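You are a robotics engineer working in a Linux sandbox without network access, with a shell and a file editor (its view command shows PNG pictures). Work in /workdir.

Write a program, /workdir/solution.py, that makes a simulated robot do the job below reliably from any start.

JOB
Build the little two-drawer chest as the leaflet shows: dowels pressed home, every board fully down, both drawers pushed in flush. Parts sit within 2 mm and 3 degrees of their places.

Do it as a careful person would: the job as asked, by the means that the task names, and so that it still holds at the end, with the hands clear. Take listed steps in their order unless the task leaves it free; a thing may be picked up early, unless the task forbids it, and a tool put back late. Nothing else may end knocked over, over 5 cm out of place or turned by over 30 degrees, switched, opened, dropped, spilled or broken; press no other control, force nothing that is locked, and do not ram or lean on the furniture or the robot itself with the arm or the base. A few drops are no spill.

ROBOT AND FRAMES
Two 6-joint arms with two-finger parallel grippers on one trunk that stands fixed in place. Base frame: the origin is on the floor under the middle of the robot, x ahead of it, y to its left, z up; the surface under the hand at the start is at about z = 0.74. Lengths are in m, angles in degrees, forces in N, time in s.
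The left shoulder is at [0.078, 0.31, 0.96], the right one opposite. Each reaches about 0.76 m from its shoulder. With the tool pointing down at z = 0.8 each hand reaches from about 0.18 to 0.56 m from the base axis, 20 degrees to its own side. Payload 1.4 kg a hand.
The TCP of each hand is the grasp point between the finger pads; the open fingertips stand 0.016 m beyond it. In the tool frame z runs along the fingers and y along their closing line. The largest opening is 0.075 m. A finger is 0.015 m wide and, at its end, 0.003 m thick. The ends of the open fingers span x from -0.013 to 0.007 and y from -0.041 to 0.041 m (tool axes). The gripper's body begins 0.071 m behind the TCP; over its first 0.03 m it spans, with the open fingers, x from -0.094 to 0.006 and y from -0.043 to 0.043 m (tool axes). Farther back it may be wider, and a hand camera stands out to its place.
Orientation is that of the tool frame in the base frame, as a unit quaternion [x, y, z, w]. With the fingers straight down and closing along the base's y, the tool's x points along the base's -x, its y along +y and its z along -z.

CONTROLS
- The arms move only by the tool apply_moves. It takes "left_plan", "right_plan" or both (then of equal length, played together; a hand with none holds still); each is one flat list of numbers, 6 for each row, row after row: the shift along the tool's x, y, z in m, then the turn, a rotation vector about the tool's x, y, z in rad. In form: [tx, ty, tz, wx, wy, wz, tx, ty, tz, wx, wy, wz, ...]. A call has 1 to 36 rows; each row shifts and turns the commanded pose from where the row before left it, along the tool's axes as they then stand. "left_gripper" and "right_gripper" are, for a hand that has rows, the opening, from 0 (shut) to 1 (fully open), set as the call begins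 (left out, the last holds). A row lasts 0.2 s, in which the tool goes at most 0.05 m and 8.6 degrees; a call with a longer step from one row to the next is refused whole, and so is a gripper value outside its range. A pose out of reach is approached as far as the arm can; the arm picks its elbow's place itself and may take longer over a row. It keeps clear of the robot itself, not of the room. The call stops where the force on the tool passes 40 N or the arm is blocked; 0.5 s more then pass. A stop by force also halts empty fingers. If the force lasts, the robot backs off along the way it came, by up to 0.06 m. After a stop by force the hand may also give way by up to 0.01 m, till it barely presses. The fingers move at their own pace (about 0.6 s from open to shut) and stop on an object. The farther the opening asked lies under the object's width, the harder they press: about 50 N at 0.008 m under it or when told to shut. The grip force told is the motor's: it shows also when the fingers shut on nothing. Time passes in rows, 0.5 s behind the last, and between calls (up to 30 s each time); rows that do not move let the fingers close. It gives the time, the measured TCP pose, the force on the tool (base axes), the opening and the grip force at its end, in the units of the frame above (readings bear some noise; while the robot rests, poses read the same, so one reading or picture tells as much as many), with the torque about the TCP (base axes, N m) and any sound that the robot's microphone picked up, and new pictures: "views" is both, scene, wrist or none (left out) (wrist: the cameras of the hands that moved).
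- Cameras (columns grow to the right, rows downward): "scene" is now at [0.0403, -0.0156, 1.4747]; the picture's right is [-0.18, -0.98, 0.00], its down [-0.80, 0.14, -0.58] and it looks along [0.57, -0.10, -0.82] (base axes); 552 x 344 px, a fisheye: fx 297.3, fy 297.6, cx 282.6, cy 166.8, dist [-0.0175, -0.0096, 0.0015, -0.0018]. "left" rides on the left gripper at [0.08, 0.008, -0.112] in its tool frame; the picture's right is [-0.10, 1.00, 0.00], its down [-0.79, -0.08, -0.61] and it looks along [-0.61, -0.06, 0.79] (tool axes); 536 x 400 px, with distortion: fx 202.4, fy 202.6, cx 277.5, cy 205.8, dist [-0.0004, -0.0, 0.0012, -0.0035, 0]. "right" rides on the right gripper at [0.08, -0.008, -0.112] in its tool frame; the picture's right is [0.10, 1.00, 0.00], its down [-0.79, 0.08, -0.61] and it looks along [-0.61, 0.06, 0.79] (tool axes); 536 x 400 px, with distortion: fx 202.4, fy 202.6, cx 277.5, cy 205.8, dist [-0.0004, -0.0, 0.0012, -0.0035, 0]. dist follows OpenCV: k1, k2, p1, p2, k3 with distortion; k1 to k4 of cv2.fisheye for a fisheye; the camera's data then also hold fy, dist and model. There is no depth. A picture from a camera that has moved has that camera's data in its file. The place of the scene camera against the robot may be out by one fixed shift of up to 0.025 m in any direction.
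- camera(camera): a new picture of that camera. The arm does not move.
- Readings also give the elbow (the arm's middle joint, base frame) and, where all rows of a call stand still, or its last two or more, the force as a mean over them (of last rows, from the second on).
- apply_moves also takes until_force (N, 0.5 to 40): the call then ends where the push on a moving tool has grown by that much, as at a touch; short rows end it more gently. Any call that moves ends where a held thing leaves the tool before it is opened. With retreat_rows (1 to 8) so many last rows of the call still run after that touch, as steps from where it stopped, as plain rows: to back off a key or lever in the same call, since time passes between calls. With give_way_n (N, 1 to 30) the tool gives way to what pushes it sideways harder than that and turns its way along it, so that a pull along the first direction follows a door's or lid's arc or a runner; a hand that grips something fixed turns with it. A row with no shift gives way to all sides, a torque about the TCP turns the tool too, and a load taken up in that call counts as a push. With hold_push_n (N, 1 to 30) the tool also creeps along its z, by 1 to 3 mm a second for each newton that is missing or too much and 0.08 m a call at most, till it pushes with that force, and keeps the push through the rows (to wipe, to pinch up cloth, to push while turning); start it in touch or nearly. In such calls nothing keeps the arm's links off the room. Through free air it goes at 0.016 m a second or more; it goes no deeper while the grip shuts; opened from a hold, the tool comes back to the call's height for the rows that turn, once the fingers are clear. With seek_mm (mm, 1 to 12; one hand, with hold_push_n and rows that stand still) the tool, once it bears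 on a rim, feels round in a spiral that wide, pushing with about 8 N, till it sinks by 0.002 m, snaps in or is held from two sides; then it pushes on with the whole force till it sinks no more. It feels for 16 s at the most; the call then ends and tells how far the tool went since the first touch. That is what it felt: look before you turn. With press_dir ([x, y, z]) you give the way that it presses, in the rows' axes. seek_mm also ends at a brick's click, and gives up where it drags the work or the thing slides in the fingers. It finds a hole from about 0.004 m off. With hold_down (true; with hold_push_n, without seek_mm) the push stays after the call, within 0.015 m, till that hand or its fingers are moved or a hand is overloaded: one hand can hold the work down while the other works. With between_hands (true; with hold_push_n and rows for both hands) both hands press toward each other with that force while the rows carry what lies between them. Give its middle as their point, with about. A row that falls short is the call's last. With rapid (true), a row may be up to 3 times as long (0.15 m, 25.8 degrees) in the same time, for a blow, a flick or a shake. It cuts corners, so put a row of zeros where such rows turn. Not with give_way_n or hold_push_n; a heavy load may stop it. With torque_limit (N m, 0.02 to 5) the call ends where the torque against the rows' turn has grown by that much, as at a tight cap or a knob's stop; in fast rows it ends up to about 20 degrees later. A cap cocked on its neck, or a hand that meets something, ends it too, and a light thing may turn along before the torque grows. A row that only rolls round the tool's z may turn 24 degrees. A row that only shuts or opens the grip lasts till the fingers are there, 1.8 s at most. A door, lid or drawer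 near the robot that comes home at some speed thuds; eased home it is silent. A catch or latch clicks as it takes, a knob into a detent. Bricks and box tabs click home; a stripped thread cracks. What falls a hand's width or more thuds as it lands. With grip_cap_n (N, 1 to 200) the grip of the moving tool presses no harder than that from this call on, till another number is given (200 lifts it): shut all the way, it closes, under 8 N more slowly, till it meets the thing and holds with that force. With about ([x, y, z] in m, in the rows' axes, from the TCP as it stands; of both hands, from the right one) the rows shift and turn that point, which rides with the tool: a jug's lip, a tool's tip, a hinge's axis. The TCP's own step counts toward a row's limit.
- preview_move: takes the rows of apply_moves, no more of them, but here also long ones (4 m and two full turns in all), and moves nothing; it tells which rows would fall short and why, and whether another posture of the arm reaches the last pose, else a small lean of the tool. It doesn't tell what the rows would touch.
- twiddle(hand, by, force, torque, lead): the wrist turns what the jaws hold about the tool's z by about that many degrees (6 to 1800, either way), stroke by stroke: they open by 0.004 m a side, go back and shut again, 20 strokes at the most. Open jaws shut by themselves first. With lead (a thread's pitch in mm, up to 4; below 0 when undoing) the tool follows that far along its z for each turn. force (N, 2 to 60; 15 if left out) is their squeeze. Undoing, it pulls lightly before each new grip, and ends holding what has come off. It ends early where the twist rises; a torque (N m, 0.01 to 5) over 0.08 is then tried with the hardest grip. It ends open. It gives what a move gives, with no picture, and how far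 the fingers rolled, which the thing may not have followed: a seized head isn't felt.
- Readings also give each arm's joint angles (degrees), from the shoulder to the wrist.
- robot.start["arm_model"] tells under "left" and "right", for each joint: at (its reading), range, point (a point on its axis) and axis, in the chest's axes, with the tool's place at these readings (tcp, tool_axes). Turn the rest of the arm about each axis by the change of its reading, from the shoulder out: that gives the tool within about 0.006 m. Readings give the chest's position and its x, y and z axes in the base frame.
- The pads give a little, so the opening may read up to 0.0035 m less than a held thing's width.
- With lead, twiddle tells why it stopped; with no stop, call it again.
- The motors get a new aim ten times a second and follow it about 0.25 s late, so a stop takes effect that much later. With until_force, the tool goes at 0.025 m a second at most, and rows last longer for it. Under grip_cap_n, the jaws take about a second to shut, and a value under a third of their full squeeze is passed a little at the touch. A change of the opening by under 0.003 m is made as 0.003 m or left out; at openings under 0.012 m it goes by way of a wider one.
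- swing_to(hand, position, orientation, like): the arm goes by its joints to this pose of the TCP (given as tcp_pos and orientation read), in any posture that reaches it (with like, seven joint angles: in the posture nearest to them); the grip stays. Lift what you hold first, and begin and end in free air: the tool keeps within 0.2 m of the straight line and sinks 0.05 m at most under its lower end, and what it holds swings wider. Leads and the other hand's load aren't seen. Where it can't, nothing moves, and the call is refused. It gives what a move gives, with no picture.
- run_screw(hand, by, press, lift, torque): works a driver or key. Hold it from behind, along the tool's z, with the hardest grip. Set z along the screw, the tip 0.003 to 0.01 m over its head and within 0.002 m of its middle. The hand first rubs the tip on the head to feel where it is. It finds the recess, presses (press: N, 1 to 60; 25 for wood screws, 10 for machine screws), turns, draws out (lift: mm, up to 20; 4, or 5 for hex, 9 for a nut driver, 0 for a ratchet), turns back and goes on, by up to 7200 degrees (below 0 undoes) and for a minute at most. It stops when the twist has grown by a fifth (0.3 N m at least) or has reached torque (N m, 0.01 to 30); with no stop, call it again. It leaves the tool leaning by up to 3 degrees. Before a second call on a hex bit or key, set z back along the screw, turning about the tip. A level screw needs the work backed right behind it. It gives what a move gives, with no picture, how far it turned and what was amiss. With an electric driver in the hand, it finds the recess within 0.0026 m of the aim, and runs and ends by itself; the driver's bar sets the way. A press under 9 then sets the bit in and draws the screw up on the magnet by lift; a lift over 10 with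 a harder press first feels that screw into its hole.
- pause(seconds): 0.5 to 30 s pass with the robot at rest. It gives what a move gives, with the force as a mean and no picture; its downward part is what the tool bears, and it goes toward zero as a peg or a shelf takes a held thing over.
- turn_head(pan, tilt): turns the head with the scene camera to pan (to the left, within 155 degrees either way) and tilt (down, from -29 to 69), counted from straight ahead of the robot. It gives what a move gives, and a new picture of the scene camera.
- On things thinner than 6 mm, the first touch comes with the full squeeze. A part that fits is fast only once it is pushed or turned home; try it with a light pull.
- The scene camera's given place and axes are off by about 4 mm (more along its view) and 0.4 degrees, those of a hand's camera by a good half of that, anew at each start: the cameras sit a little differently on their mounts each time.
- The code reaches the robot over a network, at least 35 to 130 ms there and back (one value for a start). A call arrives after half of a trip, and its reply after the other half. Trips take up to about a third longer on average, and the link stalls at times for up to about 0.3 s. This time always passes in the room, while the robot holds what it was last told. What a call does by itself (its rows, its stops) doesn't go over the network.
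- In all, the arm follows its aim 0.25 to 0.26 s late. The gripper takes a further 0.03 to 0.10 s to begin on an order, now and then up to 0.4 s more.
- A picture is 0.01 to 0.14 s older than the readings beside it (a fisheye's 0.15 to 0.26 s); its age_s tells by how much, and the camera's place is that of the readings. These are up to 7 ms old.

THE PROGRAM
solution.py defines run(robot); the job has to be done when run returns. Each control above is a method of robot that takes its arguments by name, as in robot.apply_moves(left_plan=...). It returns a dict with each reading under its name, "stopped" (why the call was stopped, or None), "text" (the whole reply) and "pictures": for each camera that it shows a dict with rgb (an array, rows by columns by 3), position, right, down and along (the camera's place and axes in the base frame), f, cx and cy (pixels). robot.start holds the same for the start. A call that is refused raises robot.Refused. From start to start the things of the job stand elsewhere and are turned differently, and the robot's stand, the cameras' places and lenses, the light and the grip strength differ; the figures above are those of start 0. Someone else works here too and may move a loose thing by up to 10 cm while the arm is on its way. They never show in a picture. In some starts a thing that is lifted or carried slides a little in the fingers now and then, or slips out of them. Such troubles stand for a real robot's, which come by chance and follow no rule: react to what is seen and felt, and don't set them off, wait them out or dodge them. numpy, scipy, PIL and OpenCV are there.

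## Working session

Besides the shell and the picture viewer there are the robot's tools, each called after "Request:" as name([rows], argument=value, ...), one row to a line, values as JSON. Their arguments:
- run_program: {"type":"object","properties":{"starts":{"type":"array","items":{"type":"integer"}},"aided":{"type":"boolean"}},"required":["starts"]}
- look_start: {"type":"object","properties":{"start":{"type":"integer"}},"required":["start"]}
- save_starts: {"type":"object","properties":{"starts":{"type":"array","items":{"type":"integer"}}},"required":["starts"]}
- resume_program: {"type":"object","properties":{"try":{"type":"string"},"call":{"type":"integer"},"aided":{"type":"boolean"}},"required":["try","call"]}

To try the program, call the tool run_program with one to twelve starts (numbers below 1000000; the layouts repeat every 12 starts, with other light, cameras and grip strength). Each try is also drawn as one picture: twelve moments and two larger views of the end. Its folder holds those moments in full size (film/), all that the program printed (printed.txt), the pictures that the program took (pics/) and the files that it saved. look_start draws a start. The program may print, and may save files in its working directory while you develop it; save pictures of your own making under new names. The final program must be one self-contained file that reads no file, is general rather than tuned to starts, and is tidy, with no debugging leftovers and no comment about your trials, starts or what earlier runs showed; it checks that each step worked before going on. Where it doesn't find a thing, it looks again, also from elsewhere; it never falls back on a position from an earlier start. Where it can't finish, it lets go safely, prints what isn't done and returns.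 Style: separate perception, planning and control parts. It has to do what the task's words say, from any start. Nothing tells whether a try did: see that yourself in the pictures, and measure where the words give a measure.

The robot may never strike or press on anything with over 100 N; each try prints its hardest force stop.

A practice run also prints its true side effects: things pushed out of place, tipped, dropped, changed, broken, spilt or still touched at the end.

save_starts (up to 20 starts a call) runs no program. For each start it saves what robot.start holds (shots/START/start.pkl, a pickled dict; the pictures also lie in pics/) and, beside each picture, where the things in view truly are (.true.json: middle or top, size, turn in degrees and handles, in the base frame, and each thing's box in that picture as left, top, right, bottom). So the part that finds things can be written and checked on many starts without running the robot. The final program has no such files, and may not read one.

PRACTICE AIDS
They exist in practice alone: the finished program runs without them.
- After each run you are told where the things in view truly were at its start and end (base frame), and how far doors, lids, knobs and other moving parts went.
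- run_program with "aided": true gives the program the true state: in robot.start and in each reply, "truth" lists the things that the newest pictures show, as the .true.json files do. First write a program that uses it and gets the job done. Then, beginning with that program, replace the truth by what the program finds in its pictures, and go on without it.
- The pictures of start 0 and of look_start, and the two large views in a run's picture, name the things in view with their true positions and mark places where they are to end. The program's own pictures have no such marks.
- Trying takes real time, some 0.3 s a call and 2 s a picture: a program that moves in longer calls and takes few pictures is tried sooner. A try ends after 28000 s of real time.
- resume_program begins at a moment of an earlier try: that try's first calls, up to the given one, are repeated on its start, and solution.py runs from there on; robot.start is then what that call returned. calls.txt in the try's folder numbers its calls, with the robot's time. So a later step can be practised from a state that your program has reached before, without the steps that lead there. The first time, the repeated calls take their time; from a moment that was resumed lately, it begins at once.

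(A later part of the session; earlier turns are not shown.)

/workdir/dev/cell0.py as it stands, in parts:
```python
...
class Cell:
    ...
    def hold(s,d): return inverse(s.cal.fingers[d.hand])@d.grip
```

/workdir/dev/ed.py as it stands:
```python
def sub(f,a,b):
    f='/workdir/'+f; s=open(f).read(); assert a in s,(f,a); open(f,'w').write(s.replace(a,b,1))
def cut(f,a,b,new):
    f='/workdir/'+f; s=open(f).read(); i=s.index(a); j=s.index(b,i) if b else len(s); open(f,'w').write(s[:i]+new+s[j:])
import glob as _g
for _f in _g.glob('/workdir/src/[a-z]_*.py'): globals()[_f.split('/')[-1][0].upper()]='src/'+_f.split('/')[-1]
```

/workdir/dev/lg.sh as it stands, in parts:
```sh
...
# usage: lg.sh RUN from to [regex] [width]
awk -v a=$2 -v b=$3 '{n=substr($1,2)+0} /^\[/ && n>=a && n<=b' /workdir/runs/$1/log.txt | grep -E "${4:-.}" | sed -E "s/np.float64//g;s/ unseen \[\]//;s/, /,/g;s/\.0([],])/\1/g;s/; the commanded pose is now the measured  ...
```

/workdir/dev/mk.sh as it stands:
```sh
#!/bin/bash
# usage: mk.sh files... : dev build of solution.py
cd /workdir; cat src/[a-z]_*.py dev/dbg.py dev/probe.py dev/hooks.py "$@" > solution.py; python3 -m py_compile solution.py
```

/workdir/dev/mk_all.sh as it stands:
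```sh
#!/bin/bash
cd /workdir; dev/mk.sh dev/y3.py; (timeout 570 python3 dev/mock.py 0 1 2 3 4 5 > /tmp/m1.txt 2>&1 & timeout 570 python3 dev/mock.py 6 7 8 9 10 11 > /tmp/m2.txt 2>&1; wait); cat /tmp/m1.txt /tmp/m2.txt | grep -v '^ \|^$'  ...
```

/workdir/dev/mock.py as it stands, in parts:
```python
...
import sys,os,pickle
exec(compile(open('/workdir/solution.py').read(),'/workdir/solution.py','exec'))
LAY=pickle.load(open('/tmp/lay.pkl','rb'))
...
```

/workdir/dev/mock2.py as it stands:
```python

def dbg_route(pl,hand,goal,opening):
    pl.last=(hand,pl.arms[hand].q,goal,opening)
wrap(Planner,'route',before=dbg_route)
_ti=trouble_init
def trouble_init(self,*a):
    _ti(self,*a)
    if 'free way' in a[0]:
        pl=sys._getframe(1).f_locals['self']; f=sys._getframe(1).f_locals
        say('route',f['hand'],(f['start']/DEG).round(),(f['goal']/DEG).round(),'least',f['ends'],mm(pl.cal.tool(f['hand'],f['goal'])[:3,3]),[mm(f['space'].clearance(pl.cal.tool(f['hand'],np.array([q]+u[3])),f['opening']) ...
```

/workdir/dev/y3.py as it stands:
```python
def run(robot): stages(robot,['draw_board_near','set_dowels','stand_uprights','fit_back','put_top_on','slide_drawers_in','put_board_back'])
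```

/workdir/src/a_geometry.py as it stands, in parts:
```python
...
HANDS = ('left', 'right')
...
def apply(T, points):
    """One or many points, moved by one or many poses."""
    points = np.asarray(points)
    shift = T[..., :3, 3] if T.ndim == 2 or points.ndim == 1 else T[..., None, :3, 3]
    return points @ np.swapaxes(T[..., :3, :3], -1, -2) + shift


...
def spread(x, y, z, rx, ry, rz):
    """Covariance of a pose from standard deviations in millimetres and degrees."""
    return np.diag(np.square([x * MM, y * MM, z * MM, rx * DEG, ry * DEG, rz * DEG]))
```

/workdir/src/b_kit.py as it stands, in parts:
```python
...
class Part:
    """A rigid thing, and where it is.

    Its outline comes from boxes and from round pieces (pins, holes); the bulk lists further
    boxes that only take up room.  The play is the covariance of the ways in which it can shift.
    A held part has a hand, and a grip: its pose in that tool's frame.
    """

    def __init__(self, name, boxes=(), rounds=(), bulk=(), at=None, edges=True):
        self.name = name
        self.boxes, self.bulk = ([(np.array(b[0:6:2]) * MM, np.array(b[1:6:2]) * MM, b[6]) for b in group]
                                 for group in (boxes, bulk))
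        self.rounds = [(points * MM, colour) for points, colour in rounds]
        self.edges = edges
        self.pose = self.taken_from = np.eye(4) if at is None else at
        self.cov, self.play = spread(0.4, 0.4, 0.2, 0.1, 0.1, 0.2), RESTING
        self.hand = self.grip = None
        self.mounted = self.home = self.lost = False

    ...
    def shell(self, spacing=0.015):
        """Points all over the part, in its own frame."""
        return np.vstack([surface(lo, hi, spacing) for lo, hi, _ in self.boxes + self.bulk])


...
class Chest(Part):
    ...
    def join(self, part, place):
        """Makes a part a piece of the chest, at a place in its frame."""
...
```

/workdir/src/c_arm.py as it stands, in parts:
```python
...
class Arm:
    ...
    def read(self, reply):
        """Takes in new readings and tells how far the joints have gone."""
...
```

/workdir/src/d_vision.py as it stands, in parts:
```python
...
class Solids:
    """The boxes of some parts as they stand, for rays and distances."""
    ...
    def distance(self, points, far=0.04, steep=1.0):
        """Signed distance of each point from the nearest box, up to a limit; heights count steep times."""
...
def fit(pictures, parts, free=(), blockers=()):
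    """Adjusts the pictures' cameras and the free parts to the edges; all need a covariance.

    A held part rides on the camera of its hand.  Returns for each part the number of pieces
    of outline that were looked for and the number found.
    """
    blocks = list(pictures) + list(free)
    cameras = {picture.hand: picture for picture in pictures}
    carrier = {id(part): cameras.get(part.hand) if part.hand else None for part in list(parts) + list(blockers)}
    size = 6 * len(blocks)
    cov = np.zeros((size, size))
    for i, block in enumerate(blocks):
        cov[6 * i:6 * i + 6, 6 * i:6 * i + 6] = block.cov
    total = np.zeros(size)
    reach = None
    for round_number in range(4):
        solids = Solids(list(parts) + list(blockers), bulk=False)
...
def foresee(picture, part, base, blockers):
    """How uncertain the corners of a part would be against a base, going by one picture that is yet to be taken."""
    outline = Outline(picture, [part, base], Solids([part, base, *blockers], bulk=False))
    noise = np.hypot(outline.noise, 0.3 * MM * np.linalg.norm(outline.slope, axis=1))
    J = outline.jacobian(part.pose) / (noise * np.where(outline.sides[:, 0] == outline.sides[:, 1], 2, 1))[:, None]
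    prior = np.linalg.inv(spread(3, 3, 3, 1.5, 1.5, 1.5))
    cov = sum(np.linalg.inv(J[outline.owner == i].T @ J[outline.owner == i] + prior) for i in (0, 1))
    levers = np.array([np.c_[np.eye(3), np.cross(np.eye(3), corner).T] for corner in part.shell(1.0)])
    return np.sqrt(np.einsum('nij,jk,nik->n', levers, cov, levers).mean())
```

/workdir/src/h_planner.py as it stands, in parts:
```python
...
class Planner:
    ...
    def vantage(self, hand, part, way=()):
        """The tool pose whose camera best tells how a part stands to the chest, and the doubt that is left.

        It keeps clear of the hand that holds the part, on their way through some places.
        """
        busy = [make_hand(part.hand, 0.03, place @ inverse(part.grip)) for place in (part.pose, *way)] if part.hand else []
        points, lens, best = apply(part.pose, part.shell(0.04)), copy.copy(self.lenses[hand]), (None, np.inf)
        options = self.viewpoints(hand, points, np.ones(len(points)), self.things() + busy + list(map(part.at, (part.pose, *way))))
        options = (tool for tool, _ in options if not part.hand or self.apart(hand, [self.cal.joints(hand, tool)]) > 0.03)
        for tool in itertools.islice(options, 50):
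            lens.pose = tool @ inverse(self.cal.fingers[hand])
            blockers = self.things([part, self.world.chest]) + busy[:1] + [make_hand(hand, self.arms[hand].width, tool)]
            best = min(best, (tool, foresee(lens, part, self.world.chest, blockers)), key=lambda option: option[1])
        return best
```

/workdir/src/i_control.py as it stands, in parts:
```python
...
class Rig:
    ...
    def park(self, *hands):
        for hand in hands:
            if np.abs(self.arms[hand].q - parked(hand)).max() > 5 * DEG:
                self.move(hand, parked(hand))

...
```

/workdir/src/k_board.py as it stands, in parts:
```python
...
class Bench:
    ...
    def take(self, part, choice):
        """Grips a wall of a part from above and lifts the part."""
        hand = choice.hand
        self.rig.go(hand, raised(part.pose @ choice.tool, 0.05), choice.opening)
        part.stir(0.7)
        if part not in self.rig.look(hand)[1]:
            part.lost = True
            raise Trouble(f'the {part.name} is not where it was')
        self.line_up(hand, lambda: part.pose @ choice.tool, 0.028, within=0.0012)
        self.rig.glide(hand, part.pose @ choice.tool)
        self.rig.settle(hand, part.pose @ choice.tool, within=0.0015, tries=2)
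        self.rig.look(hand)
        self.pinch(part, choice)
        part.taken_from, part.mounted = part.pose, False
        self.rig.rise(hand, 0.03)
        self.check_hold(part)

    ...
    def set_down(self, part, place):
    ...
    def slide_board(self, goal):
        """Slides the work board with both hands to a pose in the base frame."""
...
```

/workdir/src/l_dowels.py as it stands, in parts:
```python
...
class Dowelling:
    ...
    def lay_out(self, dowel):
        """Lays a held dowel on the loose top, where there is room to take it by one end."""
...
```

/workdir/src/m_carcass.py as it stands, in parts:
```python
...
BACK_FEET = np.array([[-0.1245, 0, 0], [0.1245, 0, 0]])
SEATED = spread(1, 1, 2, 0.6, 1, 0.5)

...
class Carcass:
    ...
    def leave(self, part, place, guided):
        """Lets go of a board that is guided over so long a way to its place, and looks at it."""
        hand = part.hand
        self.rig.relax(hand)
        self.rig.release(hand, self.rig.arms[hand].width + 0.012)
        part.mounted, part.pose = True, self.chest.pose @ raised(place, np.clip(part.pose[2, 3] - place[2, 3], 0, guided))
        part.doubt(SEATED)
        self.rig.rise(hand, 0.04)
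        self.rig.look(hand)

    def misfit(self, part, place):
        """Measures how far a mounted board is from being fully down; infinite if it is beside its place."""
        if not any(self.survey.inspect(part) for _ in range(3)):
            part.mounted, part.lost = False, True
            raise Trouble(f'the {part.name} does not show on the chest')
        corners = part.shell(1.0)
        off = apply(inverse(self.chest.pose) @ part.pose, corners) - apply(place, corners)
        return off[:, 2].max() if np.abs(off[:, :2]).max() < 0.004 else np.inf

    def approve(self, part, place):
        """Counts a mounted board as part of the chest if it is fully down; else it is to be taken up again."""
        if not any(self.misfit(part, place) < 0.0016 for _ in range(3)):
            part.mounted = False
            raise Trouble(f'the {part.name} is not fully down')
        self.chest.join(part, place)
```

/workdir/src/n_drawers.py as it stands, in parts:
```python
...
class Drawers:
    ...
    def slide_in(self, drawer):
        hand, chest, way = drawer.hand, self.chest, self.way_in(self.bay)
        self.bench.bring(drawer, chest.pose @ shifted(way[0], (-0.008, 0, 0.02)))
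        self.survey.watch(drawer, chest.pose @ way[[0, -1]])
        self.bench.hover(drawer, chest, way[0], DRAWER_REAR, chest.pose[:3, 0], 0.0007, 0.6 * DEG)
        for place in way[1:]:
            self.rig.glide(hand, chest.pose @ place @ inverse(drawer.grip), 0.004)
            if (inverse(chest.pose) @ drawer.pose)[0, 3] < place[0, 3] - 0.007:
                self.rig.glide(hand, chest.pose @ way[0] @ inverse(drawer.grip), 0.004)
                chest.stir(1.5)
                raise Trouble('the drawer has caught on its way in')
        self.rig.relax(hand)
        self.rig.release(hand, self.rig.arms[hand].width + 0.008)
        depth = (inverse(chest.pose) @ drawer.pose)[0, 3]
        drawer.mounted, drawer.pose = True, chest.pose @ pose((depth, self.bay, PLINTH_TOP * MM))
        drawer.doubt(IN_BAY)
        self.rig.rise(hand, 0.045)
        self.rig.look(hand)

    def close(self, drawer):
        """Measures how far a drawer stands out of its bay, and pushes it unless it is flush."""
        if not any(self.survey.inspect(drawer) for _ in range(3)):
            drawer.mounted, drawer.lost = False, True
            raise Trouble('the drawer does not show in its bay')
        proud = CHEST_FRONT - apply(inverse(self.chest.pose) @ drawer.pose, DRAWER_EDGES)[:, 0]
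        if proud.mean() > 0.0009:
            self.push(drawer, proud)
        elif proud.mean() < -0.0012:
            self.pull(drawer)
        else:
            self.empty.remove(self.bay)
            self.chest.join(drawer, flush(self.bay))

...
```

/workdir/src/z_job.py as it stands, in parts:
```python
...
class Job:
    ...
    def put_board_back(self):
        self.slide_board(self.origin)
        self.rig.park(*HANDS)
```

```bash
cd /workdir; for i in 0 4 6; do echo L$i; grep -E "vantage|hover|TROUBLE|== take" /tmp/mock$i/log.txt | grep -v dowel | sed -E "s/np.float64//g;s/, /,/g;s/\.0([],])/\1/g" | awk '/partition/{f=1} f' | grep -v "side" | cut -c1-150 | head -34; done; grep -c TROUBLE /tmp/mock*/log.txt
```

```text
L0
[618 1002s] == take partition ([0,185,0],[0,0,0]) (None,) left -0.6 [-11.5,0,70] [ 0.34  0.   -0.94]
[634 1025s] vantage r partition 0.9 [48.1,-169.8,122.7]
[660 1064s] hover partition ([-0.2,-2.2,35.8],[-0.4,0.2,0]) (None,) q [-35,53,57,54,-11,-33]
[667 1076s] vantage l partition 0.8 [-8.4,135.2,160.5]
[667 1076s] vantage r partition 0.8 [-33.4,-100.2,102.2]
[800 1307s] == take back ([0,322,0],[0,0,0]) (None,) left -2.8 [-35.3,0,67.3] [ 0.64  0.   -0.77]
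[815 1330s] vantage r back 1.0 [-66.6,-98,209.2]
[841 1368s] hover back ([65.1,0.4,97.8],[0.8,-0.5,-90]) (None,) q [-21,53,46,64,36,64]
[855 1396s] vantage l back 3.9 [-76.1,-7.6,134.9]
[855 1396s] vantage r back 4.1 [82.7,-152.6,189.5]
[858 1406s] == take top ([-130.5,8.7,25],[0,0,-12.2]) (None,) left -2.3 [61.5,24.4,32.9] [ 0.   -0.59 -0.81]
[873 1431s] vantage r top 0.9 [-108.3,-160.8,206.9]
[899 1470s] hover top ([1.7,-1.3,106.2],[-0.3,-0.5,0.1]) (None,) q [-23,55,45,62,33,62]
[906 1483s] vantage l top 1.0 [-57.3,49.7,234.9]
[906 1483s] vantage r top 1.3 [-53.4,-26.3,238.4]
[909 1493s] vantage l top 1.2 [-92.2,-44.8,203.5]
[909 1493s] vantage r top 1.3 [-42.6,-163.5,155.8]
[911 1496s] == take drawer ([-133.5,-280,0],[0,0,0]) (None,) right -0.4 [4,0,71] [ 0.  0. -1.]
[927 1530s] vantage l drawer 5.5 [-58.9,238.6,142.5]
[953 1565s] hover drawer ([-193.8,-63.4,25.8],[0,1.9,0.3]) (None,) q [52,28,100,53,-1,-38]
[962 1581s] vantage l drawer 1.0 [-127.5,41.5,174.3]
[962 1581s] vantage r drawer 0.8 [-74.9,-59.6,208.8]
[988 1637s] vantage l drawer 0.9 [-148.2,-73.5,147]
[988 1637s] vantage r drawer 1.1 [-81.9,-58,200]
[990 1640s] == take drawer ([38.5,-280,0],[0,0,0]) (None,) right -0.6 [4,-3.3,70.7] [ 0.    0.21 -0.98]
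[1007 1676s] vantage l drawer 1.0 [-68,248.5,209.6]
[1033 1714s] hover drawer ([-193.8,64.3,25.5],[0,1.9,0.3]) (None,) q [59,41,79,51,-7,-30]
[1042 1730s] vantage l drawer 0.7 [-148.4,25.2,192]
[1042 1730s] vantage r drawer 0.8 [-143.8,23.3,198]
[1067 1776s] vantage l drawer 0.7 [-86.6,92.1,156.5]
[1067 1776s] vantage r drawer 1.1 [-142,51.6,172.5]
L4
[730 1203s] == take partition ([0,185,0],[0,0,0]) (None,) left -0.2 [-9.3,0,70.7] [ 0.21  0.   -0.98]
[741 1220s] vantage r partition 1.3 [64.9,-215.7,203.5]
[767 1260s] hover partition ([0.5,-2.1,36.1],[-0.4,0,0.1]) (None,) q [-13,40,78,50,-2,-14]
[774 1273s] vantage l partition 0.8 [26.6,133.3,224.7]
[774 1273s] vantage r partition 0.8 [-25.1,-114.6,164.6]
[901 1495s] == take back ([0,322,0],[0,0,0]) (None,) left -2.4 [28.6,0,68.3] [ 0.56  0.   -0.83]
[917 1525s] vantage r back 1.8 [-98.2,-87.3,189.9]
[943 1566s] hover back ([65,1,97.7],[0.8,-0.4,-90.1]) (None,) q [-9,45,56,71,33,79]
[957 1593s] vantage l back 4.0 [200.5,164.6,224.6]
[957 1593s] vantage r back 3.7 [241.1,-248.6,157.5]
[960 1607s] == take top ([-130,-1.4,25],[0,0,-12.2]) (None,) left -1.0 [61.5,7.5,34.1] [ 0.   -0.47 -0.88]
[977 1643s] vantage r top 1.1 [-143.4,-218.3,139.1]
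[1003 1684s] hover top ([1,-1.6,101.8],[-0.4,-0.1,-0.2]) (None,) q [-7,46,61,68,28,81]
[1010 1696s] vantage l top 1.3 [-92.5,-84.6,173.6]
[1010 1696s] vantage r top 1.3 [-136.5,-121.9,169.9]
[1013 1709s] vantage l top 1.3 [-27.3,213,206.9]
[1013 1709s] vantage r top 1.2 [-90.1,-84.8,211.2]
[1016 1722s] == take drawer ([-175.7,-321.5,0],[0,0,13]) (None,) right -0.4 [116.2,0,61] [ 0.  0. -1.]
[1033 1750s] hover drawer ([-231.5,-247.5,3.3],[-0.1,-0.4,-59.8]) (None,) q [32,22,118,40,1,1]
[1037 1755s] == take drawer ([-148.2,-244.9,0],[0,0,-59.8]) (None,) left -1.2 [4,28.3,70.7] [ 0.   -0.21 -0.98]
[1065 1806s] vantage r drawer 1.2 [-59.4,-261.9,249.4]
[1091 1840s] hover drawer ([-194.1,-64.1,26.4],[-0.1,1.9,-0.3]) (None,) q [-34,6,130,39,11,55]
[1100 1857s] vantage l drawer 0.8 [9.5,-152.6,255.9]
[1100 1857s] vantage r drawer 0.8 [-154.6,-176.6,96.4]
[1125 1908s] vantage l drawer 0.8 [-137.7,-87.9,141.4]
[1125 1908s] vantage r drawer 1.0 [-57.8,-93,210.1]
[1127 1911s] == take drawer ([51.7,-330.8,0],[0,0,106]) (None,) right -0.2 [56.7,52.6,60.7] [ 0.21  0.   -0.98]
[1158 1967s] hover drawer ([-174,-245.7,8.7],[0.1,0.4,-59.9]) (None,) q [35,33,100,49,12,94]
[1162 1972s] == take drawer ([-86.2,-247.7,0],[0,0,-59.9]) (None,) left -0.4 [4,0,71] [ 0.  0. -1.]
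[1178 2005s] vantage r drawer 1.8 [-24.2,-183.4,87.7]
[1205 2043s] hover drawer ([-194.3,62,26.9],[-0.4,1.9,-0.2]) (None,) q [1,-2,138,46,0,-90]
[1214 2060s] vantage l drawer 0.7 [-103.3,36.4,183.4]
[1214 2060s] vantage r drawer 0.9 [-131,72,221.6]
[1241 2110s] vantage l drawer 0.8 [-135.7,76.6,151.7]
L6
[662 1058s] == take partition ([0,185,0],[0,0,0]) (None,) left -1.0 [-13.5,0,69.1] [ 0.47  0.   -0.88]
[677 1086s] vantage r partition 0.6 [-16,-177,84.3]
[703 1123s] hover partition ([-0.3,-2.3,35.6],[-0.4,0.2,-0]) (None,) q [-42,56,52,49,-17,-37]
[710 1136s] vantage l partition 0.8 [-51.4,98.5,150.8]
[710 1136s] vantage r partition 0.8 [-37.6,58.1,161.4]
[875 1417s] == take back ([0,322,0],[0,0,0]) (None,) left -2.4 [-90.8,0,70.7] [ 0.21  0.   -0.98]
[906 1474s] vantage l back 1.1 [57.9,275.6,119]
[932 1515s] hover back ([65.1,-0.9,97.6],[0.5,-0.8,-90]) (None,) q [15,47,57,62,-37,-68]
[946 1542s] vantage l back 3.8 [190.2,137.1,176.1]
[946 1542s] vantage r back 3.1 [211,-147.6,151.8]
[949 1551s] == take top ([-100,0,25],[0,0,0]) (None,) right -1.5 [61.5,-9.4,32.9] [ 0.    0.59 -0.81]
[963 1571s] vantage l top 1.0 [1,344,129.2]
[989 1612s] hover top ([2.8,-0.5,105.2],[-0.1,-0.8,0]) (None,) q [21,52,53,59,-32,-63]
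[996 1625s] vantage l top 1.4 [-128.5,-18.4,201.6]
[996 1625s] vantage r top 1.4 [-57.8,143.8,161.4]
[999 1637s] vantage l top 1.2 [-71.6,-53.8,212.8]
[999 1637s] vantage r top 1.2 [-66.9,-182.5,207.2]
[1002 1650s] == take drawer ([-113.6,-248.9,0],[0,0,-64]) (None,) right -0.4 [4,0,71] [ 0.  0. -1.]
[1018 1682s] vantage l drawer 1.7 [-149.1,103.8,229.6]
[1044 1718s] hover drawer ([-193.8,-63.5,26.1],[0,1.9,0.3]) (None,) q [46,20,113,49,-1,-42]
[1053 1734s] vantage l drawer 1.1 [-131,-12.2,250.9]
[1053 1734s] vantage r drawer 0.9 [8.7,-165.1,226.2]
[1078 1779s] vantage l drawer 0.8 [-95.6,49.2,96.8]
[1078 1779s] vantage r drawer 0.9 [-133.1,-128.6,141.8]
[1081 1793s] == take drawer ([37.3,-280.1,0],[0,0,-0]) (None,) right -0.4 [4,0,71] [ 0.  0. -1.]
[1098 1829s] vantage l drawer 1.2 [-52.4,260.6,192]
[1124 1868s] hover drawer ([-195.5,65.2,25.4],[0.3,2.3,0.3]) (None,) q [58,41,80,59,-2,-31]
[1133 1884s] vantage l drawer 0.7 [-113.2,226.3,115.3]
[1133 1884s] vantage r drawer 0.9 [-84.6,-34.6,171.8]
[1158 1931s] vantage l drawer 0.8 [-111.5,14.9,157.9]
[1158 1931s] vantage r drawer 1.0 [-135.6,-15.4,130.1]
/tmp/mock0/log.txt:0
/tmp/mock1/log.txt:0
/tmp/mock10/log.txt:0
/tmp/mock11/log.txt:0
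/tmp/mock2/log.txt:15
/tmp/mock3/log.txt:0
/tmp/mock4/log.txt:0
/tmp/mock5/log.txt:0
/tmp/mock6/log.txt:0
/tmp/mock7/log.txt:0
/tmp/mock8/log.txt:0
/tmp/mock9/log.txt:0
```

```bash
cd /workdir; cat > /tmp/e.py <<'E'
exec(open('/workdir/dev/ed.py').read())
sub(B,'''    A held part has a hand, and a grip: its pose in that tool's frame.
''','''    A held part has a hand, and a grip: its pose in that tool's frame.  A part that has been
    put on the chest has that for its base, until it is found to be home.
''')
sub(B,'''        self.hand = self.grip = None
        self.mounted = self.home = self.lost = False''','''        self.hand = self.grip = self.base = None
        self.home = self.lost = False''')
sub(D,"cameras.get(part.hand) if part.hand else None for","cameras.get(part.hand) if part.hand else part.base for")
sub(D,"A held part rides on the camera of its hand.  Returns for each part the number of pieces\n    of outline that were looked for and the number found.","A held part rides on the camera of its hand, another on its base.  Returns for each part\n    the number of pieces of outline that were looked for and the number found.")
sub(D,"prior = np.linalg.inv(spread(3, 3, 3, 1.5, 1.5, 1.5))","prior = np.linalg.inv(part.play + spread(1.5, 1.5, 1.5, 0.5, 0.5, 0.5) * (1 if part.hand else 0.2))")
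sub(K,"part.taken_from, part.mounted = part.pose, False","part.taken_from, part.base = part.pose, None")
for f in (M,N):
    s=open('/workdir/'+f).read()
    s=s.replace('part.mounted, part.pose = True, ','part.base, part.pose = self.chest, ').replace('drawer.mounted, drawer.pose = True, ','drawer.base, drawer.pose = chest, ')
    s=s.replace('.mounted, part.lost = False','.base, part.lost = None').replace('.mounted, drawer.lost = False','.base, drawer.lost = None').replace('.mounted = False','.base = None').replace('.mounted','.base')
    open('/workdir/'+f,'w').write(s)
sub(M,"SEATED = spread(1, 1, 2, 0.6, 1, 0.5)","SEATED = spread(0.5, 0.5, 2, 0.6, 1, 0.25)")
sub(H,'''        points, lens, best = apply(part.pose, part.shell(0.04)), copy.copy(self.lenses[hand]), (None, np.inf)
''','''        own, chest = (apply(thing.pose, thing.shell(0.04)) for thing in (part, self.world.chest))
        points = np.vstack([own, chest[np.argsort(Solids([part]).distance(chest, 0.2))[:len(own)]]])
        lens, best = copy.copy(self.lenses[hand]), (None, np.inf)
''')
open('/workdir/'+Z,'a').write('''
    def leave_safely(self):
        """Puts down whatever the hands still hold."""
        for hand in HANDS:
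            with contextlib.suppress(Trouble):
                load = self.world.load(hand)
                if load in self.world.dowels:
                    self.dowelling.lay_out(load)
                elif load:
                    self.bench.set_down(load, load.taken_from)
''')
open('/workdir/src/zz_run.py','w').write('''

def run(robot):
    job = Job(robot)
    steps = [('finding the parts', job.survey.begin), ('drawing the work board near', job.draw_board_near),
             ('the dowels', job.set_dowels), ('the partition and the sides', job.stand_uprights), ('the back', job.fit_back),
             ('the top', job.put_top_on), ('the drawers', job.slide_drawers_in)]
    for index, (_, step) in enumerate(steps):
        try:
            step()
        except Trouble as trouble:
            print(f'Stopped: {trouble}.  Not done:', ', '.join(name for name, _ in steps[index:]))
            job.leave_safely()
            break
    try:
        job.put_board_back()
    except Trouble as trouble:
        print(f'Stopped: {trouble}.  Not done: putting the work board back')
    with contextlib.suppress(Trouble):
        job.rig.park(*HANDS)
''')
sub(Z,'''        self.slide_board(self.origin)
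        self.rig.park(*HANDS)
''','''        if self.origin is not None:
            self.slide_board(self.origin)
''')
sub('dev/y3.py',"'put_board_back'])","'put_board_back',lambda j:j.rig.park(*HANDS)])")
E
python3 /tmp/e.py; grep -n mounted src/*.py | cut -c1-120; dev/mk.sh dev/y3.py; (timeout 500 python3 dev/mock.py 0 > /tmp/m1.txt & timeout 500 python3 dev/mock.py 10 >/tmp/m2.txt; wait); cut -c1-300 /tmp/m1.txt /tmp/m2.txt; grep -h vantage /tmp/mock0/log.txt /tmp/mock10/log.txt | grep -v "side\|partition" | cut -d' ' -f4-6 | tr '\n' ';'
```

```text
src/m_carcass.py:128:        """Measures how far a mounted board is from being fully down; infinite if it is beside its 
src/m_carcass.py:137:        """Counts a mounted board as part of the chest if it is fully down; else it is to be taken 
layout 0: draw_board_near 29 51; set_dowels 618 1002; stand_uprights 770 1265; fit_back 858 1412; put_top_on 912 1518; slide_drawers_in 1069 1795; put_board_back 1098 1844; <lambda> 1100 1853; calls 1100 t 1852.5999999999985 cpu 69
layout 10: draw_board_near 28 47; set_dowels 558 903; stand_uprights 739 1214; fit_back 842 1399; put_top_on 895 1495; slide_drawers_in 1061 1784; put_board_back 1089 1831; <lambda> 1091 1840; calls 1091 t 1840.0000000000016 cpu 59
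r back 0.9;l back 1.7;r back 1.7;r top 1.1;l top 0.9;r top 1.1;l top 1.1;r top 0.9;l drawer 1.8;l drawer 0.7;r drawer 0.7;l drawer 0.9;r drawer 0.7;l drawer 1.0;l drawer 0.6;r drawer 0.6;l drawer 0.7;r drawer 0.8;l back 0.8;l back 1.7;r back 1.5;l top 0.7;l top 1.2;r top 1.3;l top 1.1;r top 1.1;l drawer 1.9;l drawer 0.7;r drawer 0.7;l drawer 0.7;r drawer 0.6;l drawer 1.3;l drawer 0.6;r drawer 0.7;l drawer 0.7;r drawer 0.8;
```

Request:
run_program(starts=[72,73,76,78,82,83], aided=true)

```text
start 72: the program ran to its end; ended at 1949 s after 612 calls; force stops 1, the hardest at 44 N; side effects: none; picture: runs/027_start72/film.png
truly, at the start (base frame, m): chest plinth middle [0.62, 0.015, 0.757], turned -90.0 degrees; chest side middle [0.535, 0.294, 0.791], turned -90.0 degrees; chest partition middle [0.528, 0.2, 0.791], turned -90.0 degrees; chest side middle [0.535, 0.247, 0.791], turned -90.0 degrees; hardboard back middle [0.535, 0.337, 0.786], turned 0.0 degrees; chest top middle [0.435, 0.015, 0.794], turned -90.0 degrees; trinket drawer middle [0.451, -0.265, 0.785], turned -90.0 degrees; trinket drawer middle [0.623, -0.265, 0.785], turned -90.0 degrees; fluted dowel middle [0.46, -0.189, 0.753], turned 73.0 degrees; fluted dowel middle [0.67, -0.185, 0.753], turned -4.0 degrees; fluted dowel middle [0.737, -0.125, 0.744], turned 5.0 degrees; fluted dowel middle [0.534, -0.136, 0.753], turned 57.0 degrees; folded teal t-shirt middle [0.56, -0.483, 0.771], turned -89.0 degrees; purple t-shirt middle [0.579, 0.558, 0.773], its own corners (two of the hem, then the upper outer ends) [[0.601, 0.501, 0.741], [0.554, 0.551, 0.741], [0.589, 0.663, 0.744], [0.615, 0.586, 0.741]], the middle of its top edge [0.609, 0.57, 0.802], 18%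 lying open; folded teal t-shirt middle [0.569, -0.478, 0.75], turned -91.0 degrees
truly, at the end (base frame, m): chest plinth middle [0.519, 0.013, 0.757], turned -90.0 degrees; chest side middle [0.434, 0.292, 0.791], turned -90.0 degrees; chest partition middle [0.427, 0.199, 0.791], turned -90.0 degrees; chest side middle [0.434, 0.245, 0.791], turned -90.0 degrees; hardboard back middle [0.434, 0.339, 0.786], turned 0.0 degrees; chest top middle [0.303, 0.012, 0.794], turned -102.0 degrees; trinket drawer middle [0.287, 0.277, 0.809], turned -21.0 degrees; trinket drawer middle [0.52, -0.267, 0.785], turned -90.0 degrees; fluted dowel middle [0.408, -0.142, 0.753], turned 88.0 degrees; fluted dowel middle [0.358, -0.187, 0.753], turned 73.0 degrees; fluted dowel middle [0.477, -0.114, 0.77], turned 164.0 degrees; blue work board middle [0.434, 0.014, 0.757], turned -90.0 degrees; purple t-shirt middle [0.579, 0.558, 0.773], its own corners (two of the hem, then the upper outer ends) [[0.601, 0.501, 0.741], [0.554, 0.551, 0.741], [0.589, 0.663, 0.744], [0.615, 0.586, 0.741]], the middle of its top edge [0.609, 0.57, 0.802], 18% lying open; folded teal t-shirt middle [0.569, -0.478, 0.75], turned -91.0 degrees; folded teal t-shirt middle [0.56, -0.483, 0.771], turned -89.0 degrees
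draw_board_near 52 118; FAILED set_dowels ^^^^^^^^^^^^^^^^^^^^^^^^^^^^^^^^^^^^^^^^^^^^^^^^^^^^^^^^^^^^^^
  File "solution.py", line 2795, in persist
    raise Trouble('the step makes no headway')
<run_path>.Trouble: the step makes no headway

calls 612 t 1948.9 cpu 305

start 73: the program ran to its end; ended at 1256 s after 606 calls; force stops 0; side effects: dc dowel0 is still touched; picture: runs/027_start73/film.png
truly, at the start (base frame, m): chest plinth middle [0.585, 0.1, 0.757], turned -90.0 degrees; chest side middle [0.5, 0.379, 0.791], turned -90.0 degrees; chest partition middle [0.494, 0.285, 0.791], turned -90.0 degrees; chest side middle [0.5, 0.332, 0.791], turned -90.0 degrees; hardboard back middle [0.5, 0.422, 0.786], turned 0.0 degrees; chest top middle [0.4, 0.1, 0.794], turned -90.0 degrees; trinket drawer middle [0.415, -0.18, 0.785], turned -90.0 degrees; trinket drawer middle [0.56, -0.184, 0.785], turned 174.0 degrees; fluted dowel middle [0.445, -0.107, 0.753], turned 38.0 degrees; fluted dowel middle [0.377, -0.053, 0.753], turned 71.0 degrees; fluted dowel middle [0.385, -0.107, 0.753], turned -83.0 degrees; blue work board middle [0.5, 0.1, 0.757], turned -90.0 degrees; folded teal t-shirt middle [0.51, -0.433, 0.771], turned -89.0 degrees; folded teal t-shirt middle [0.518, -0.428, 0.75], turned -91.0 degrees
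truly, at the end (base frame, m): chest plinth middle [0.439, 0.461, 0.813], turned 54.0 degrees; chest side middle [0.416, 0.378, 0.791], turned -90.0 degrees; chest partition middle [0.362, 0.284, 0.791], turned -88.0 degrees; chest side middle [0.333, 0.332, 0.791], turned -90.0 degrees; hardboard back middle [0.416, 0.418, 0.786], turned 0.0 degrees; chest top middle [0.317, 0.097, 0.794], turned -89.0 degrees; trinket drawer middle [0.299, -0.213, 0.785], turned -111.0 degrees; trinket drawer middle [0.481, -0.184, 0.785], turned 174.0 degrees; fluted dowel middle [0.271, 0.54, 0.96], turned -178.0 degrees; fluted dowel middle [0.488, 0.58, 0.787], turned 2.0 degrees; fluted dowel middle [0.713, 0.064, 0.744], turned 57.0 degrees; fluted dowel middle [0.547, 0.541, 0.8], turned 13.0 degrees; folded teal t-shirt middle [0.51, -0.433, 0.771], turned -89.0 degrees; folded teal t-shirt middle [0.518, -0.428, 0.75], turned -91.0 degrees; purple t-shirt middle [0.527, 0.609, 0.766], its own corners (two of the hem, then the upper outer ends) [[0.549, 0.553, 0.741], [0.504, 0.605, 0.741], [0.54, 0.72, 0.743], [0.566, 0.637, 0.741]], the middle of its top edge [0.556, 0.622, 0.798], 18% lying open
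draw_board_near 49 115; FAILED set_dowels .py", line 2953, in g
    r=f(self,*a,**k)
  File "solution.py", line 1929, in relocate
    raise Trouble(f'the {part.name} is nowhere to be seen')
<run_path>.Trouble: the chest is nowhere to be seen

calls 606 t 1256.0 cpu 97

start 76: the program ran to its end; ended at 2284 s after 1118 calls; force stops 0; side effects: none; picture: runs/027_start76/film.png
truly, at the start (base frame, m): chest plinth middle [0.584, 0.198, 0.757], turned -89.0 degrees; chest side middle [0.493, 0.475, 0.791], turned -89.0 degrees; chest partition middle [0.488, 0.381, 0.791], turned -89.0 degrees; chest side middle [0.494, 0.428, 0.791], turned -89.0 degrees; hardboard back middle [0.492, 0.518, 0.786], turned 1.0 degrees; chest top middle [0.399, 0.193, 0.794], turned -89.0 degrees; trinket drawer middle [0.377, -0.116, 0.785], turned -76.0 degrees; trinket drawer middle [0.542, -0.086, 0.785], turned 17.0 degrees; fluted dowel middle [0.437, -0.013, 0.753], turned 87.0 degrees; fluted dowel middle [0.398, -0.015, 0.753], turned -171.0 degrees; fluted dowel middle [0.474, 0.041, 0.753], turned 84.0 degrees; folded teal t-shirt middle [0.51, -0.333, 0.771], turned -89.0 degrees; folded teal t-shirt middle [0.518, -0.328, 0.75], turned -91.0 degrees; blue work board middle [0.499, 0.196, 0.757], turned -89.0 degrees
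truly, at the end (base frame, m): chest plinth middle [0.595, 0.198, 0.757], turned -88.0 degrees; chest side middle [0.591, 0.326, 0.808], turned -88.0 degrees; chest partition middle [0.589, 0.198, 0.808], turned -87.0 degrees; chest side middle [0.599, 0.07, 0.808], turned -88.0 degrees; chest top middle [0.594, 0.198, 0.861], turned -88.0 degrees; trinket drawer middle [0.578, 0.134, 0.802], turned -87.0 degrees; trinket drawer middle [0.575, 0.261, 0.802], turned -87.0 degrees; purple t-shirt middle [0.529, 0.707, 0.773], its own corners (two of the hem, then the upper outer ends) [[0.551, 0.651, 0.741], [0.504, 0.701, 0.741], [0.54, 0.813, 0.744], [0.565, 0.735, 0.741]], the middle of its top edge [0.559, 0.72, 0.802], 18% lying open; folded teal t-shirt middle [0.51, -0.333, 0.771], turned -89.0 degrees; folded teal t-shirt middle [0.518, -0.328, 0.75], turned -91.0 degrees
draw_board_near 50 113; set_dowels 634 1298; stand_uprights 727 1471; fit_back 802 1618; put_top_on 833 1686; slide_drawers_in 1087 2217; put_board_back 1116 2274; <lambda> 1118 2284; calls 1118 t 2284.2 cpu 149

start 78: the program ran to its end; ended at 1783 s after 869 calls; force stops 0; side effects: none; picture: runs/027_start78/film.png
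truly, at the start (base frame, m): chest plinth middle [0.588, -0.048, 0.757], turned -92.0 degrees; chest side middle [0.512, 0.234, 0.791], turned -92.0 degrees; chest partition middle [0.503, 0.14, 0.791], turned -92.0 degrees; chest side middle [0.511, 0.187, 0.791], turned -92.0 degrees; hardboard back middle [0.514, 0.277, 0.786], turned -2.0 degrees; chest top middle [0.403, -0.041, 0.794], turned -92.0 degrees; trinket drawer middle [0.401, -0.335, 0.785], turned -156.0 degrees; trinket drawer middle [0.58, -0.328, 0.785], turned -92.0 degrees; fluted dowel middle [0.42, -0.194, 0.753], turned 112.0 degrees; fluted dowel middle [0.537, -0.196, 0.753], turned 50.0 degrees; fluted dowel middle [0.682, -0.267, 0.75], turned -33.0 degrees; purple t-shirt middle [0.529, 0.457, 0.773], its own corners (two of the hem, then the upper outer ends) [[0.551, 0.401, 0.741], [0.504, 0.451, 0.741], [0.54, 0.563, 0.744], [0.565, 0.485, 0.741]], the middle of its top edge [0.559, 0.47, 0.802], 18% lying open; blue work board middle [0.503, -0.045, 0.757], turned -92.0 degrees; folded teal t-shirt middle [0.51, -0.583, 0.771], turned -89.0 degrees
truly, at the end (base frame, m): chest plinth middle [0.465, -0.046, 0.757], turned -92.0 degrees; chest side middle [0.47, 0.081, 0.808], turned -91.0 degrees; chest partition middle [0.458, -0.045, 0.808], turned -91.0 degrees; chest side middle [0.46, -0.174, 0.808], turned -93.0 degrees; hardboard back middle [0.522, -0.049, 0.803], turned -92.0 degrees; chest top middle [0.264, -0.002, 0.794], turned -80.0 degrees; trinket drawer middle [0.272, -0.335, 0.785], turned -157.0 degrees; trinket drawer middle [0.451, -0.33, 0.785], turned -93.0 degrees; chest leaflet middle [0.851, -0.092, 0.873], turned -96.0 degrees; blue work board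 middle [0.377, -0.047, 0.757], turned -93.0 degrees; folded teal t-shirt middle [0.51, -0.583, 0.771], turned -89.0 degrees; folded teal t-shirt middle [0.518, -0.578, 0.75], turned -91.0 degrees; purple t-shirt middle [0.529, 0.457, 0.773], its own corners (two of the hem, then the upper outer ends) [[0.551, 0.401, 0.741], [0.504, 0.451, 0.741], [0.54, 0.563, 0.744], [0.565, 0.485, 0.741]], the middle of its top edge [0.559, 0.47, 0.802], 18% lying open; drawer leaflet middle [0.879, 0.41, 0.873], turned -90.0 degrees
draw_board_near 49 117; set_dowels 533 1056; stand_uprights 651 1318; FAILED fit_back ^^^^^^^^^^^^^^^^^^^^^^^^^^^^^^^^^^^^^^^^^^^^^^^^^^^^
  File "solution.py", line 2635, in approve
    raise Trouble(f'the {part.name} is not fully down')
<run_path>.Trouble: the back is not fully down

calls 869 t 1783.0 cpu 102

start 82: the program ran to its end; ended at 1764 s after 932 calls; force stops 4, the hardest at 45 N; side effects: none; picture: runs/027_start82/film.png
truly, at the start (base frame, m): chest plinth middle [0.585, -0.05, 0.757], turned -90.0 degrees; chest side middle [0.5, 0.229, 0.791], turned -90.0 degrees; chest partition middle [0.493, 0.135, 0.791], turned -90.0 degrees; chest side middle [0.5, 0.182, 0.791], turned -90.0 degrees; hardboard back middle [0.5, 0.272, 0.786], turned 0.0 degrees; chest top middle [0.4, -0.05, 0.794], turned -90.0 degrees; trinket drawer middle [0.397, -0.354, 0.785], turned -157.0 degrees; trinket drawer middle [0.687, -0.345, 0.785], turned -104.0 degrees; fluted dowel middle [0.416, -0.201, 0.753], turned -71.0 degrees; fluted dowel middle [0.44, -0.228, 0.767], turned -90.0 degrees; fluted dowel middle [0.498, -0.277, 0.753], turned -57.0 degrees; fluted dowel middle [0.557, -0.292, 0.753], turned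 -79.0 degrees; fluted dowel middle [0.707, -0.132, 0.744], turned -21.0 degrees; purple t-shirt middle [0.529, 0.458, 0.773], its own corners (two of the hem, then the upper outer ends) [[0.551, 0.401, 0.741], [0.504, 0.451, 0.741], [0.539, 0.563, 0.744], [0.565, 0.486, 0.741]], the middle of its top edge [0.559, 0.47, 0.802], 18% lying open; blue work board middle [0.5, -0.05, 0.757], turned -90.0 degrees; folded teal t-shirt middle [0.51, -0.583, 0.771], turned -89.0 degrees
truly, at the end (base frame, m): chest plinth middle [0.472, -0.054, 0.757], turned -92.0 degrees; chest side middle [0.476, 0.074, 0.808], turned -92.0 degrees; chest partition middle [0.465, -0.053, 0.808], turned -92.0 degrees; chest side middle [0.468, -0.181, 0.808], turned -92.0 degrees; chest top middle [0.472, -0.053, 0.862], turned -92.0 degrees; trinket drawer middle [0.452, -0.116, 0.802], turned -92.0 degrees; trinket drawer middle [0.456, 0.011, 0.802], turned -92.0 degrees; blue work board middle [0.386, -0.052, 0.757], turned -92.0 degrees; purple t-shirt middle [0.529, 0.458, 0.773], its own corners (two of the hem, then the upper outer ends) [[0.551, 0.401, 0.741], [0.504, 0.451, 0.741], [0.539, 0.563, 0.744], [0.565, 0.486, 0.741]], the middle of its top edge [0.559, 0.47, 0.802], 18% lying open; folded teal t-shirt middle [0.51, -0.583, 0.771], turned -89.0 degrees; folded teal t-shirt middle [0.519, -0.578, 0.75], turned -91.0 degrees
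draw_board_near 50 111; set_dowels 386 724; stand_uprights 524 984; fit_back 608 1142; put_top_on 646 1221; slide_drawers_in 829 1600; FAILED put_board_back ise Trouble(fault)
<run_path>.Trouble: stopped in row 7 (right hand): the force on the tool passed its limit at 40 N (the readings are from after the stop); the commanded pose is now the measured one

calls 932 t 1763.7 cpu 120

start 83: the program ran to its end; ended at 1113 s after 553 calls; force stops 0; side effects: dc dowel3 is still touched; picture: runs/027_start83/film.png
truly, at the start (base frame, m): chest plinth middle [0.635, -0.05, 0.757], turned -90.0 degrees; chest side middle [0.55, 0.229, 0.791], turned -90.0 degrees; chest partition middle [0.543, 0.135, 0.791], turned -90.0 degrees; chest side middle [0.55, 0.182, 0.791], turned -90.0 degrees; hardboard back middle [0.55, 0.272, 0.786], turned 0.0 degrees; chest top middle [0.45, -0.05, 0.794], turned -90.0 degrees; trinket drawer middle [0.424, -0.352, 0.785], turned -138.0 degrees; trinket drawer middle [0.642, -0.362, 0.785], turned -101.0 degrees; fluted dowel middle [0.552, -0.256, 0.753], turned 55.0 degrees; fluted dowel middle [0.703, -0.229, 0.753], turned -54.0 degrees; fluted dowel middle [0.45, -0.205, 0.753], turned 82.0 degrees; fluted dowel middle [0.743, -0.127, 0.744], turned 2.0 degrees; fluted dowel middle [0.556, -0.204, 0.753], turned 70.0 degrees; blue work board middle [0.55, -0.05, 0.757], turned -90.0 degrees
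truly, at the end (base frame, m): chest plinth middle [0.328, -0.424, 0.883], turned -123.0 degrees; chest side middle [0.43, 0.228, 0.791], turned -90.0 degrees; chest partition middle [0.423, 0.134, 0.791], turned -90.0 degrees; chest side middle [0.43, 0.181, 0.791], turned -90.0 degrees; hardboard back middle [0.431, 0.271, 0.786], turned 0.0 degrees; chest top middle [0.329, -0.05, 0.794], turned -90.0 degrees; trinket drawer middle [0.3, -0.353, 0.785], turned -138.0 degrees; trinket drawer middle [0.515, -0.37, 0.785], turned -95.0 degrees; fluted dowel middle [0.352, -0.43, 0.905], turned -105.0 degrees; fluted dowel middle [0.357, -0.301, 0.835], turned 164.0 degrees; fluted dowel middle [0.418, -0.33, 0.86], turned -7.0 degrees; fluted dowel middle [0.283, -0.532, 0.953], turned -37.0 degrees; fluted dowel middle [0.743, -0.127, 0.744], turned 2.0 degrees; fluted dowel middle [0.225, -0.5, 0.924], turned 144.0 degrees; folded teal t-shirt middle [0.56, -0.583, 0.771], turned -89.0 degrees; purple t-shirt middle [0.579, 0.457, 0.773], its own corners (two of the hem, then the upper outer ends) [[0.601, 0.401, 0.741], [0.554, 0.451, 0.741], [0.59, 0.563, 0.744], [0.615, 0.485, 0.741]], the middle of its top edge [0.609, 0.47, 0.802], 18% lying open
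draw_board_near 52 119; FAILED set_dowels .py", line 2953, in g
    r=f(self,*a,**k)
  File "solution.py", line 1929, in relocate
    raise Trouble(f'the {part.name} is nowhere to be seen')
<run_path>.Trouble: the chest is nowhere to be seen

calls 553 t 1113.1 cpu 82
```

```bash
cd /workdir; ls; wc -l src/*.py; ls runs | tail -8; cat dev/lg.sh; cat dev/mk.sh; cat dev/y3.py
```

```text
__pycache__
dev
pics
runs
shots
solution.py
src
start0
tmp
   114 src/a_geometry.py
   158 src/b_kit.py
   148 src/c_arm.py
   391 src/d_vision.py
    97 src/e_calibration.py
   235 src/f_search.py
   152 src/g_grips.py
   350 src/h_planner.py
   226 src/i_control.py
   166 src/j_survey.py
   185 src/k_board.py
   273 src/l_dowels.py
   141 src/m_carcass.py
   125 src/n_drawers.py
   104 src/z_job.py
    20 src/zz_run.py
  2885 total
025_start71
026_start0
027_start72
027_start73
027_start76
027_start78
027_start82
027_start83
#!/bin/bash
# usage: lg.sh RUN from to [regex] [width]
awk -v a=$2 -v b=$3 '{n=substr($1,2)+0} /^\[/ && n>=a && n<=b' /workdir/runs/$1/log.txt | grep -E "${4:-.}" | sed -E "s/np.float64//g;s/ unseen \[\]//;s/, /,/g;s/\.0([],])/\1/g;s/; the commanded pose is now the measured one//g;s/the (left|right) tool went since the first touch/went/;s/,'stopped in row [0-9]+ \((left|right) hand\)': '[^']*'//;s/it sank and bears again,or is held from two sides/SANK/;s/stopped in row/row/;s/^\[([0-9]+) [0-9]+s\]/\1/" | cut -c1-${5:-190}
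#!/bin/bash
# usage: mk.sh files... : dev build of solution.py
cd /workdir; cat src/[a-z]_*.py dev/dbg.py dev/probe.py dev/hooks.py "$@" > solution.py; python3 -m py_compile solution.py
def run(robot): stages(robot,['draw_board_near','set_dowels','stand_uprights','fit_back','put_top_on','slide_drawers_in','put_board_back',lambda j:j.rig.park(*HANDS)])
```

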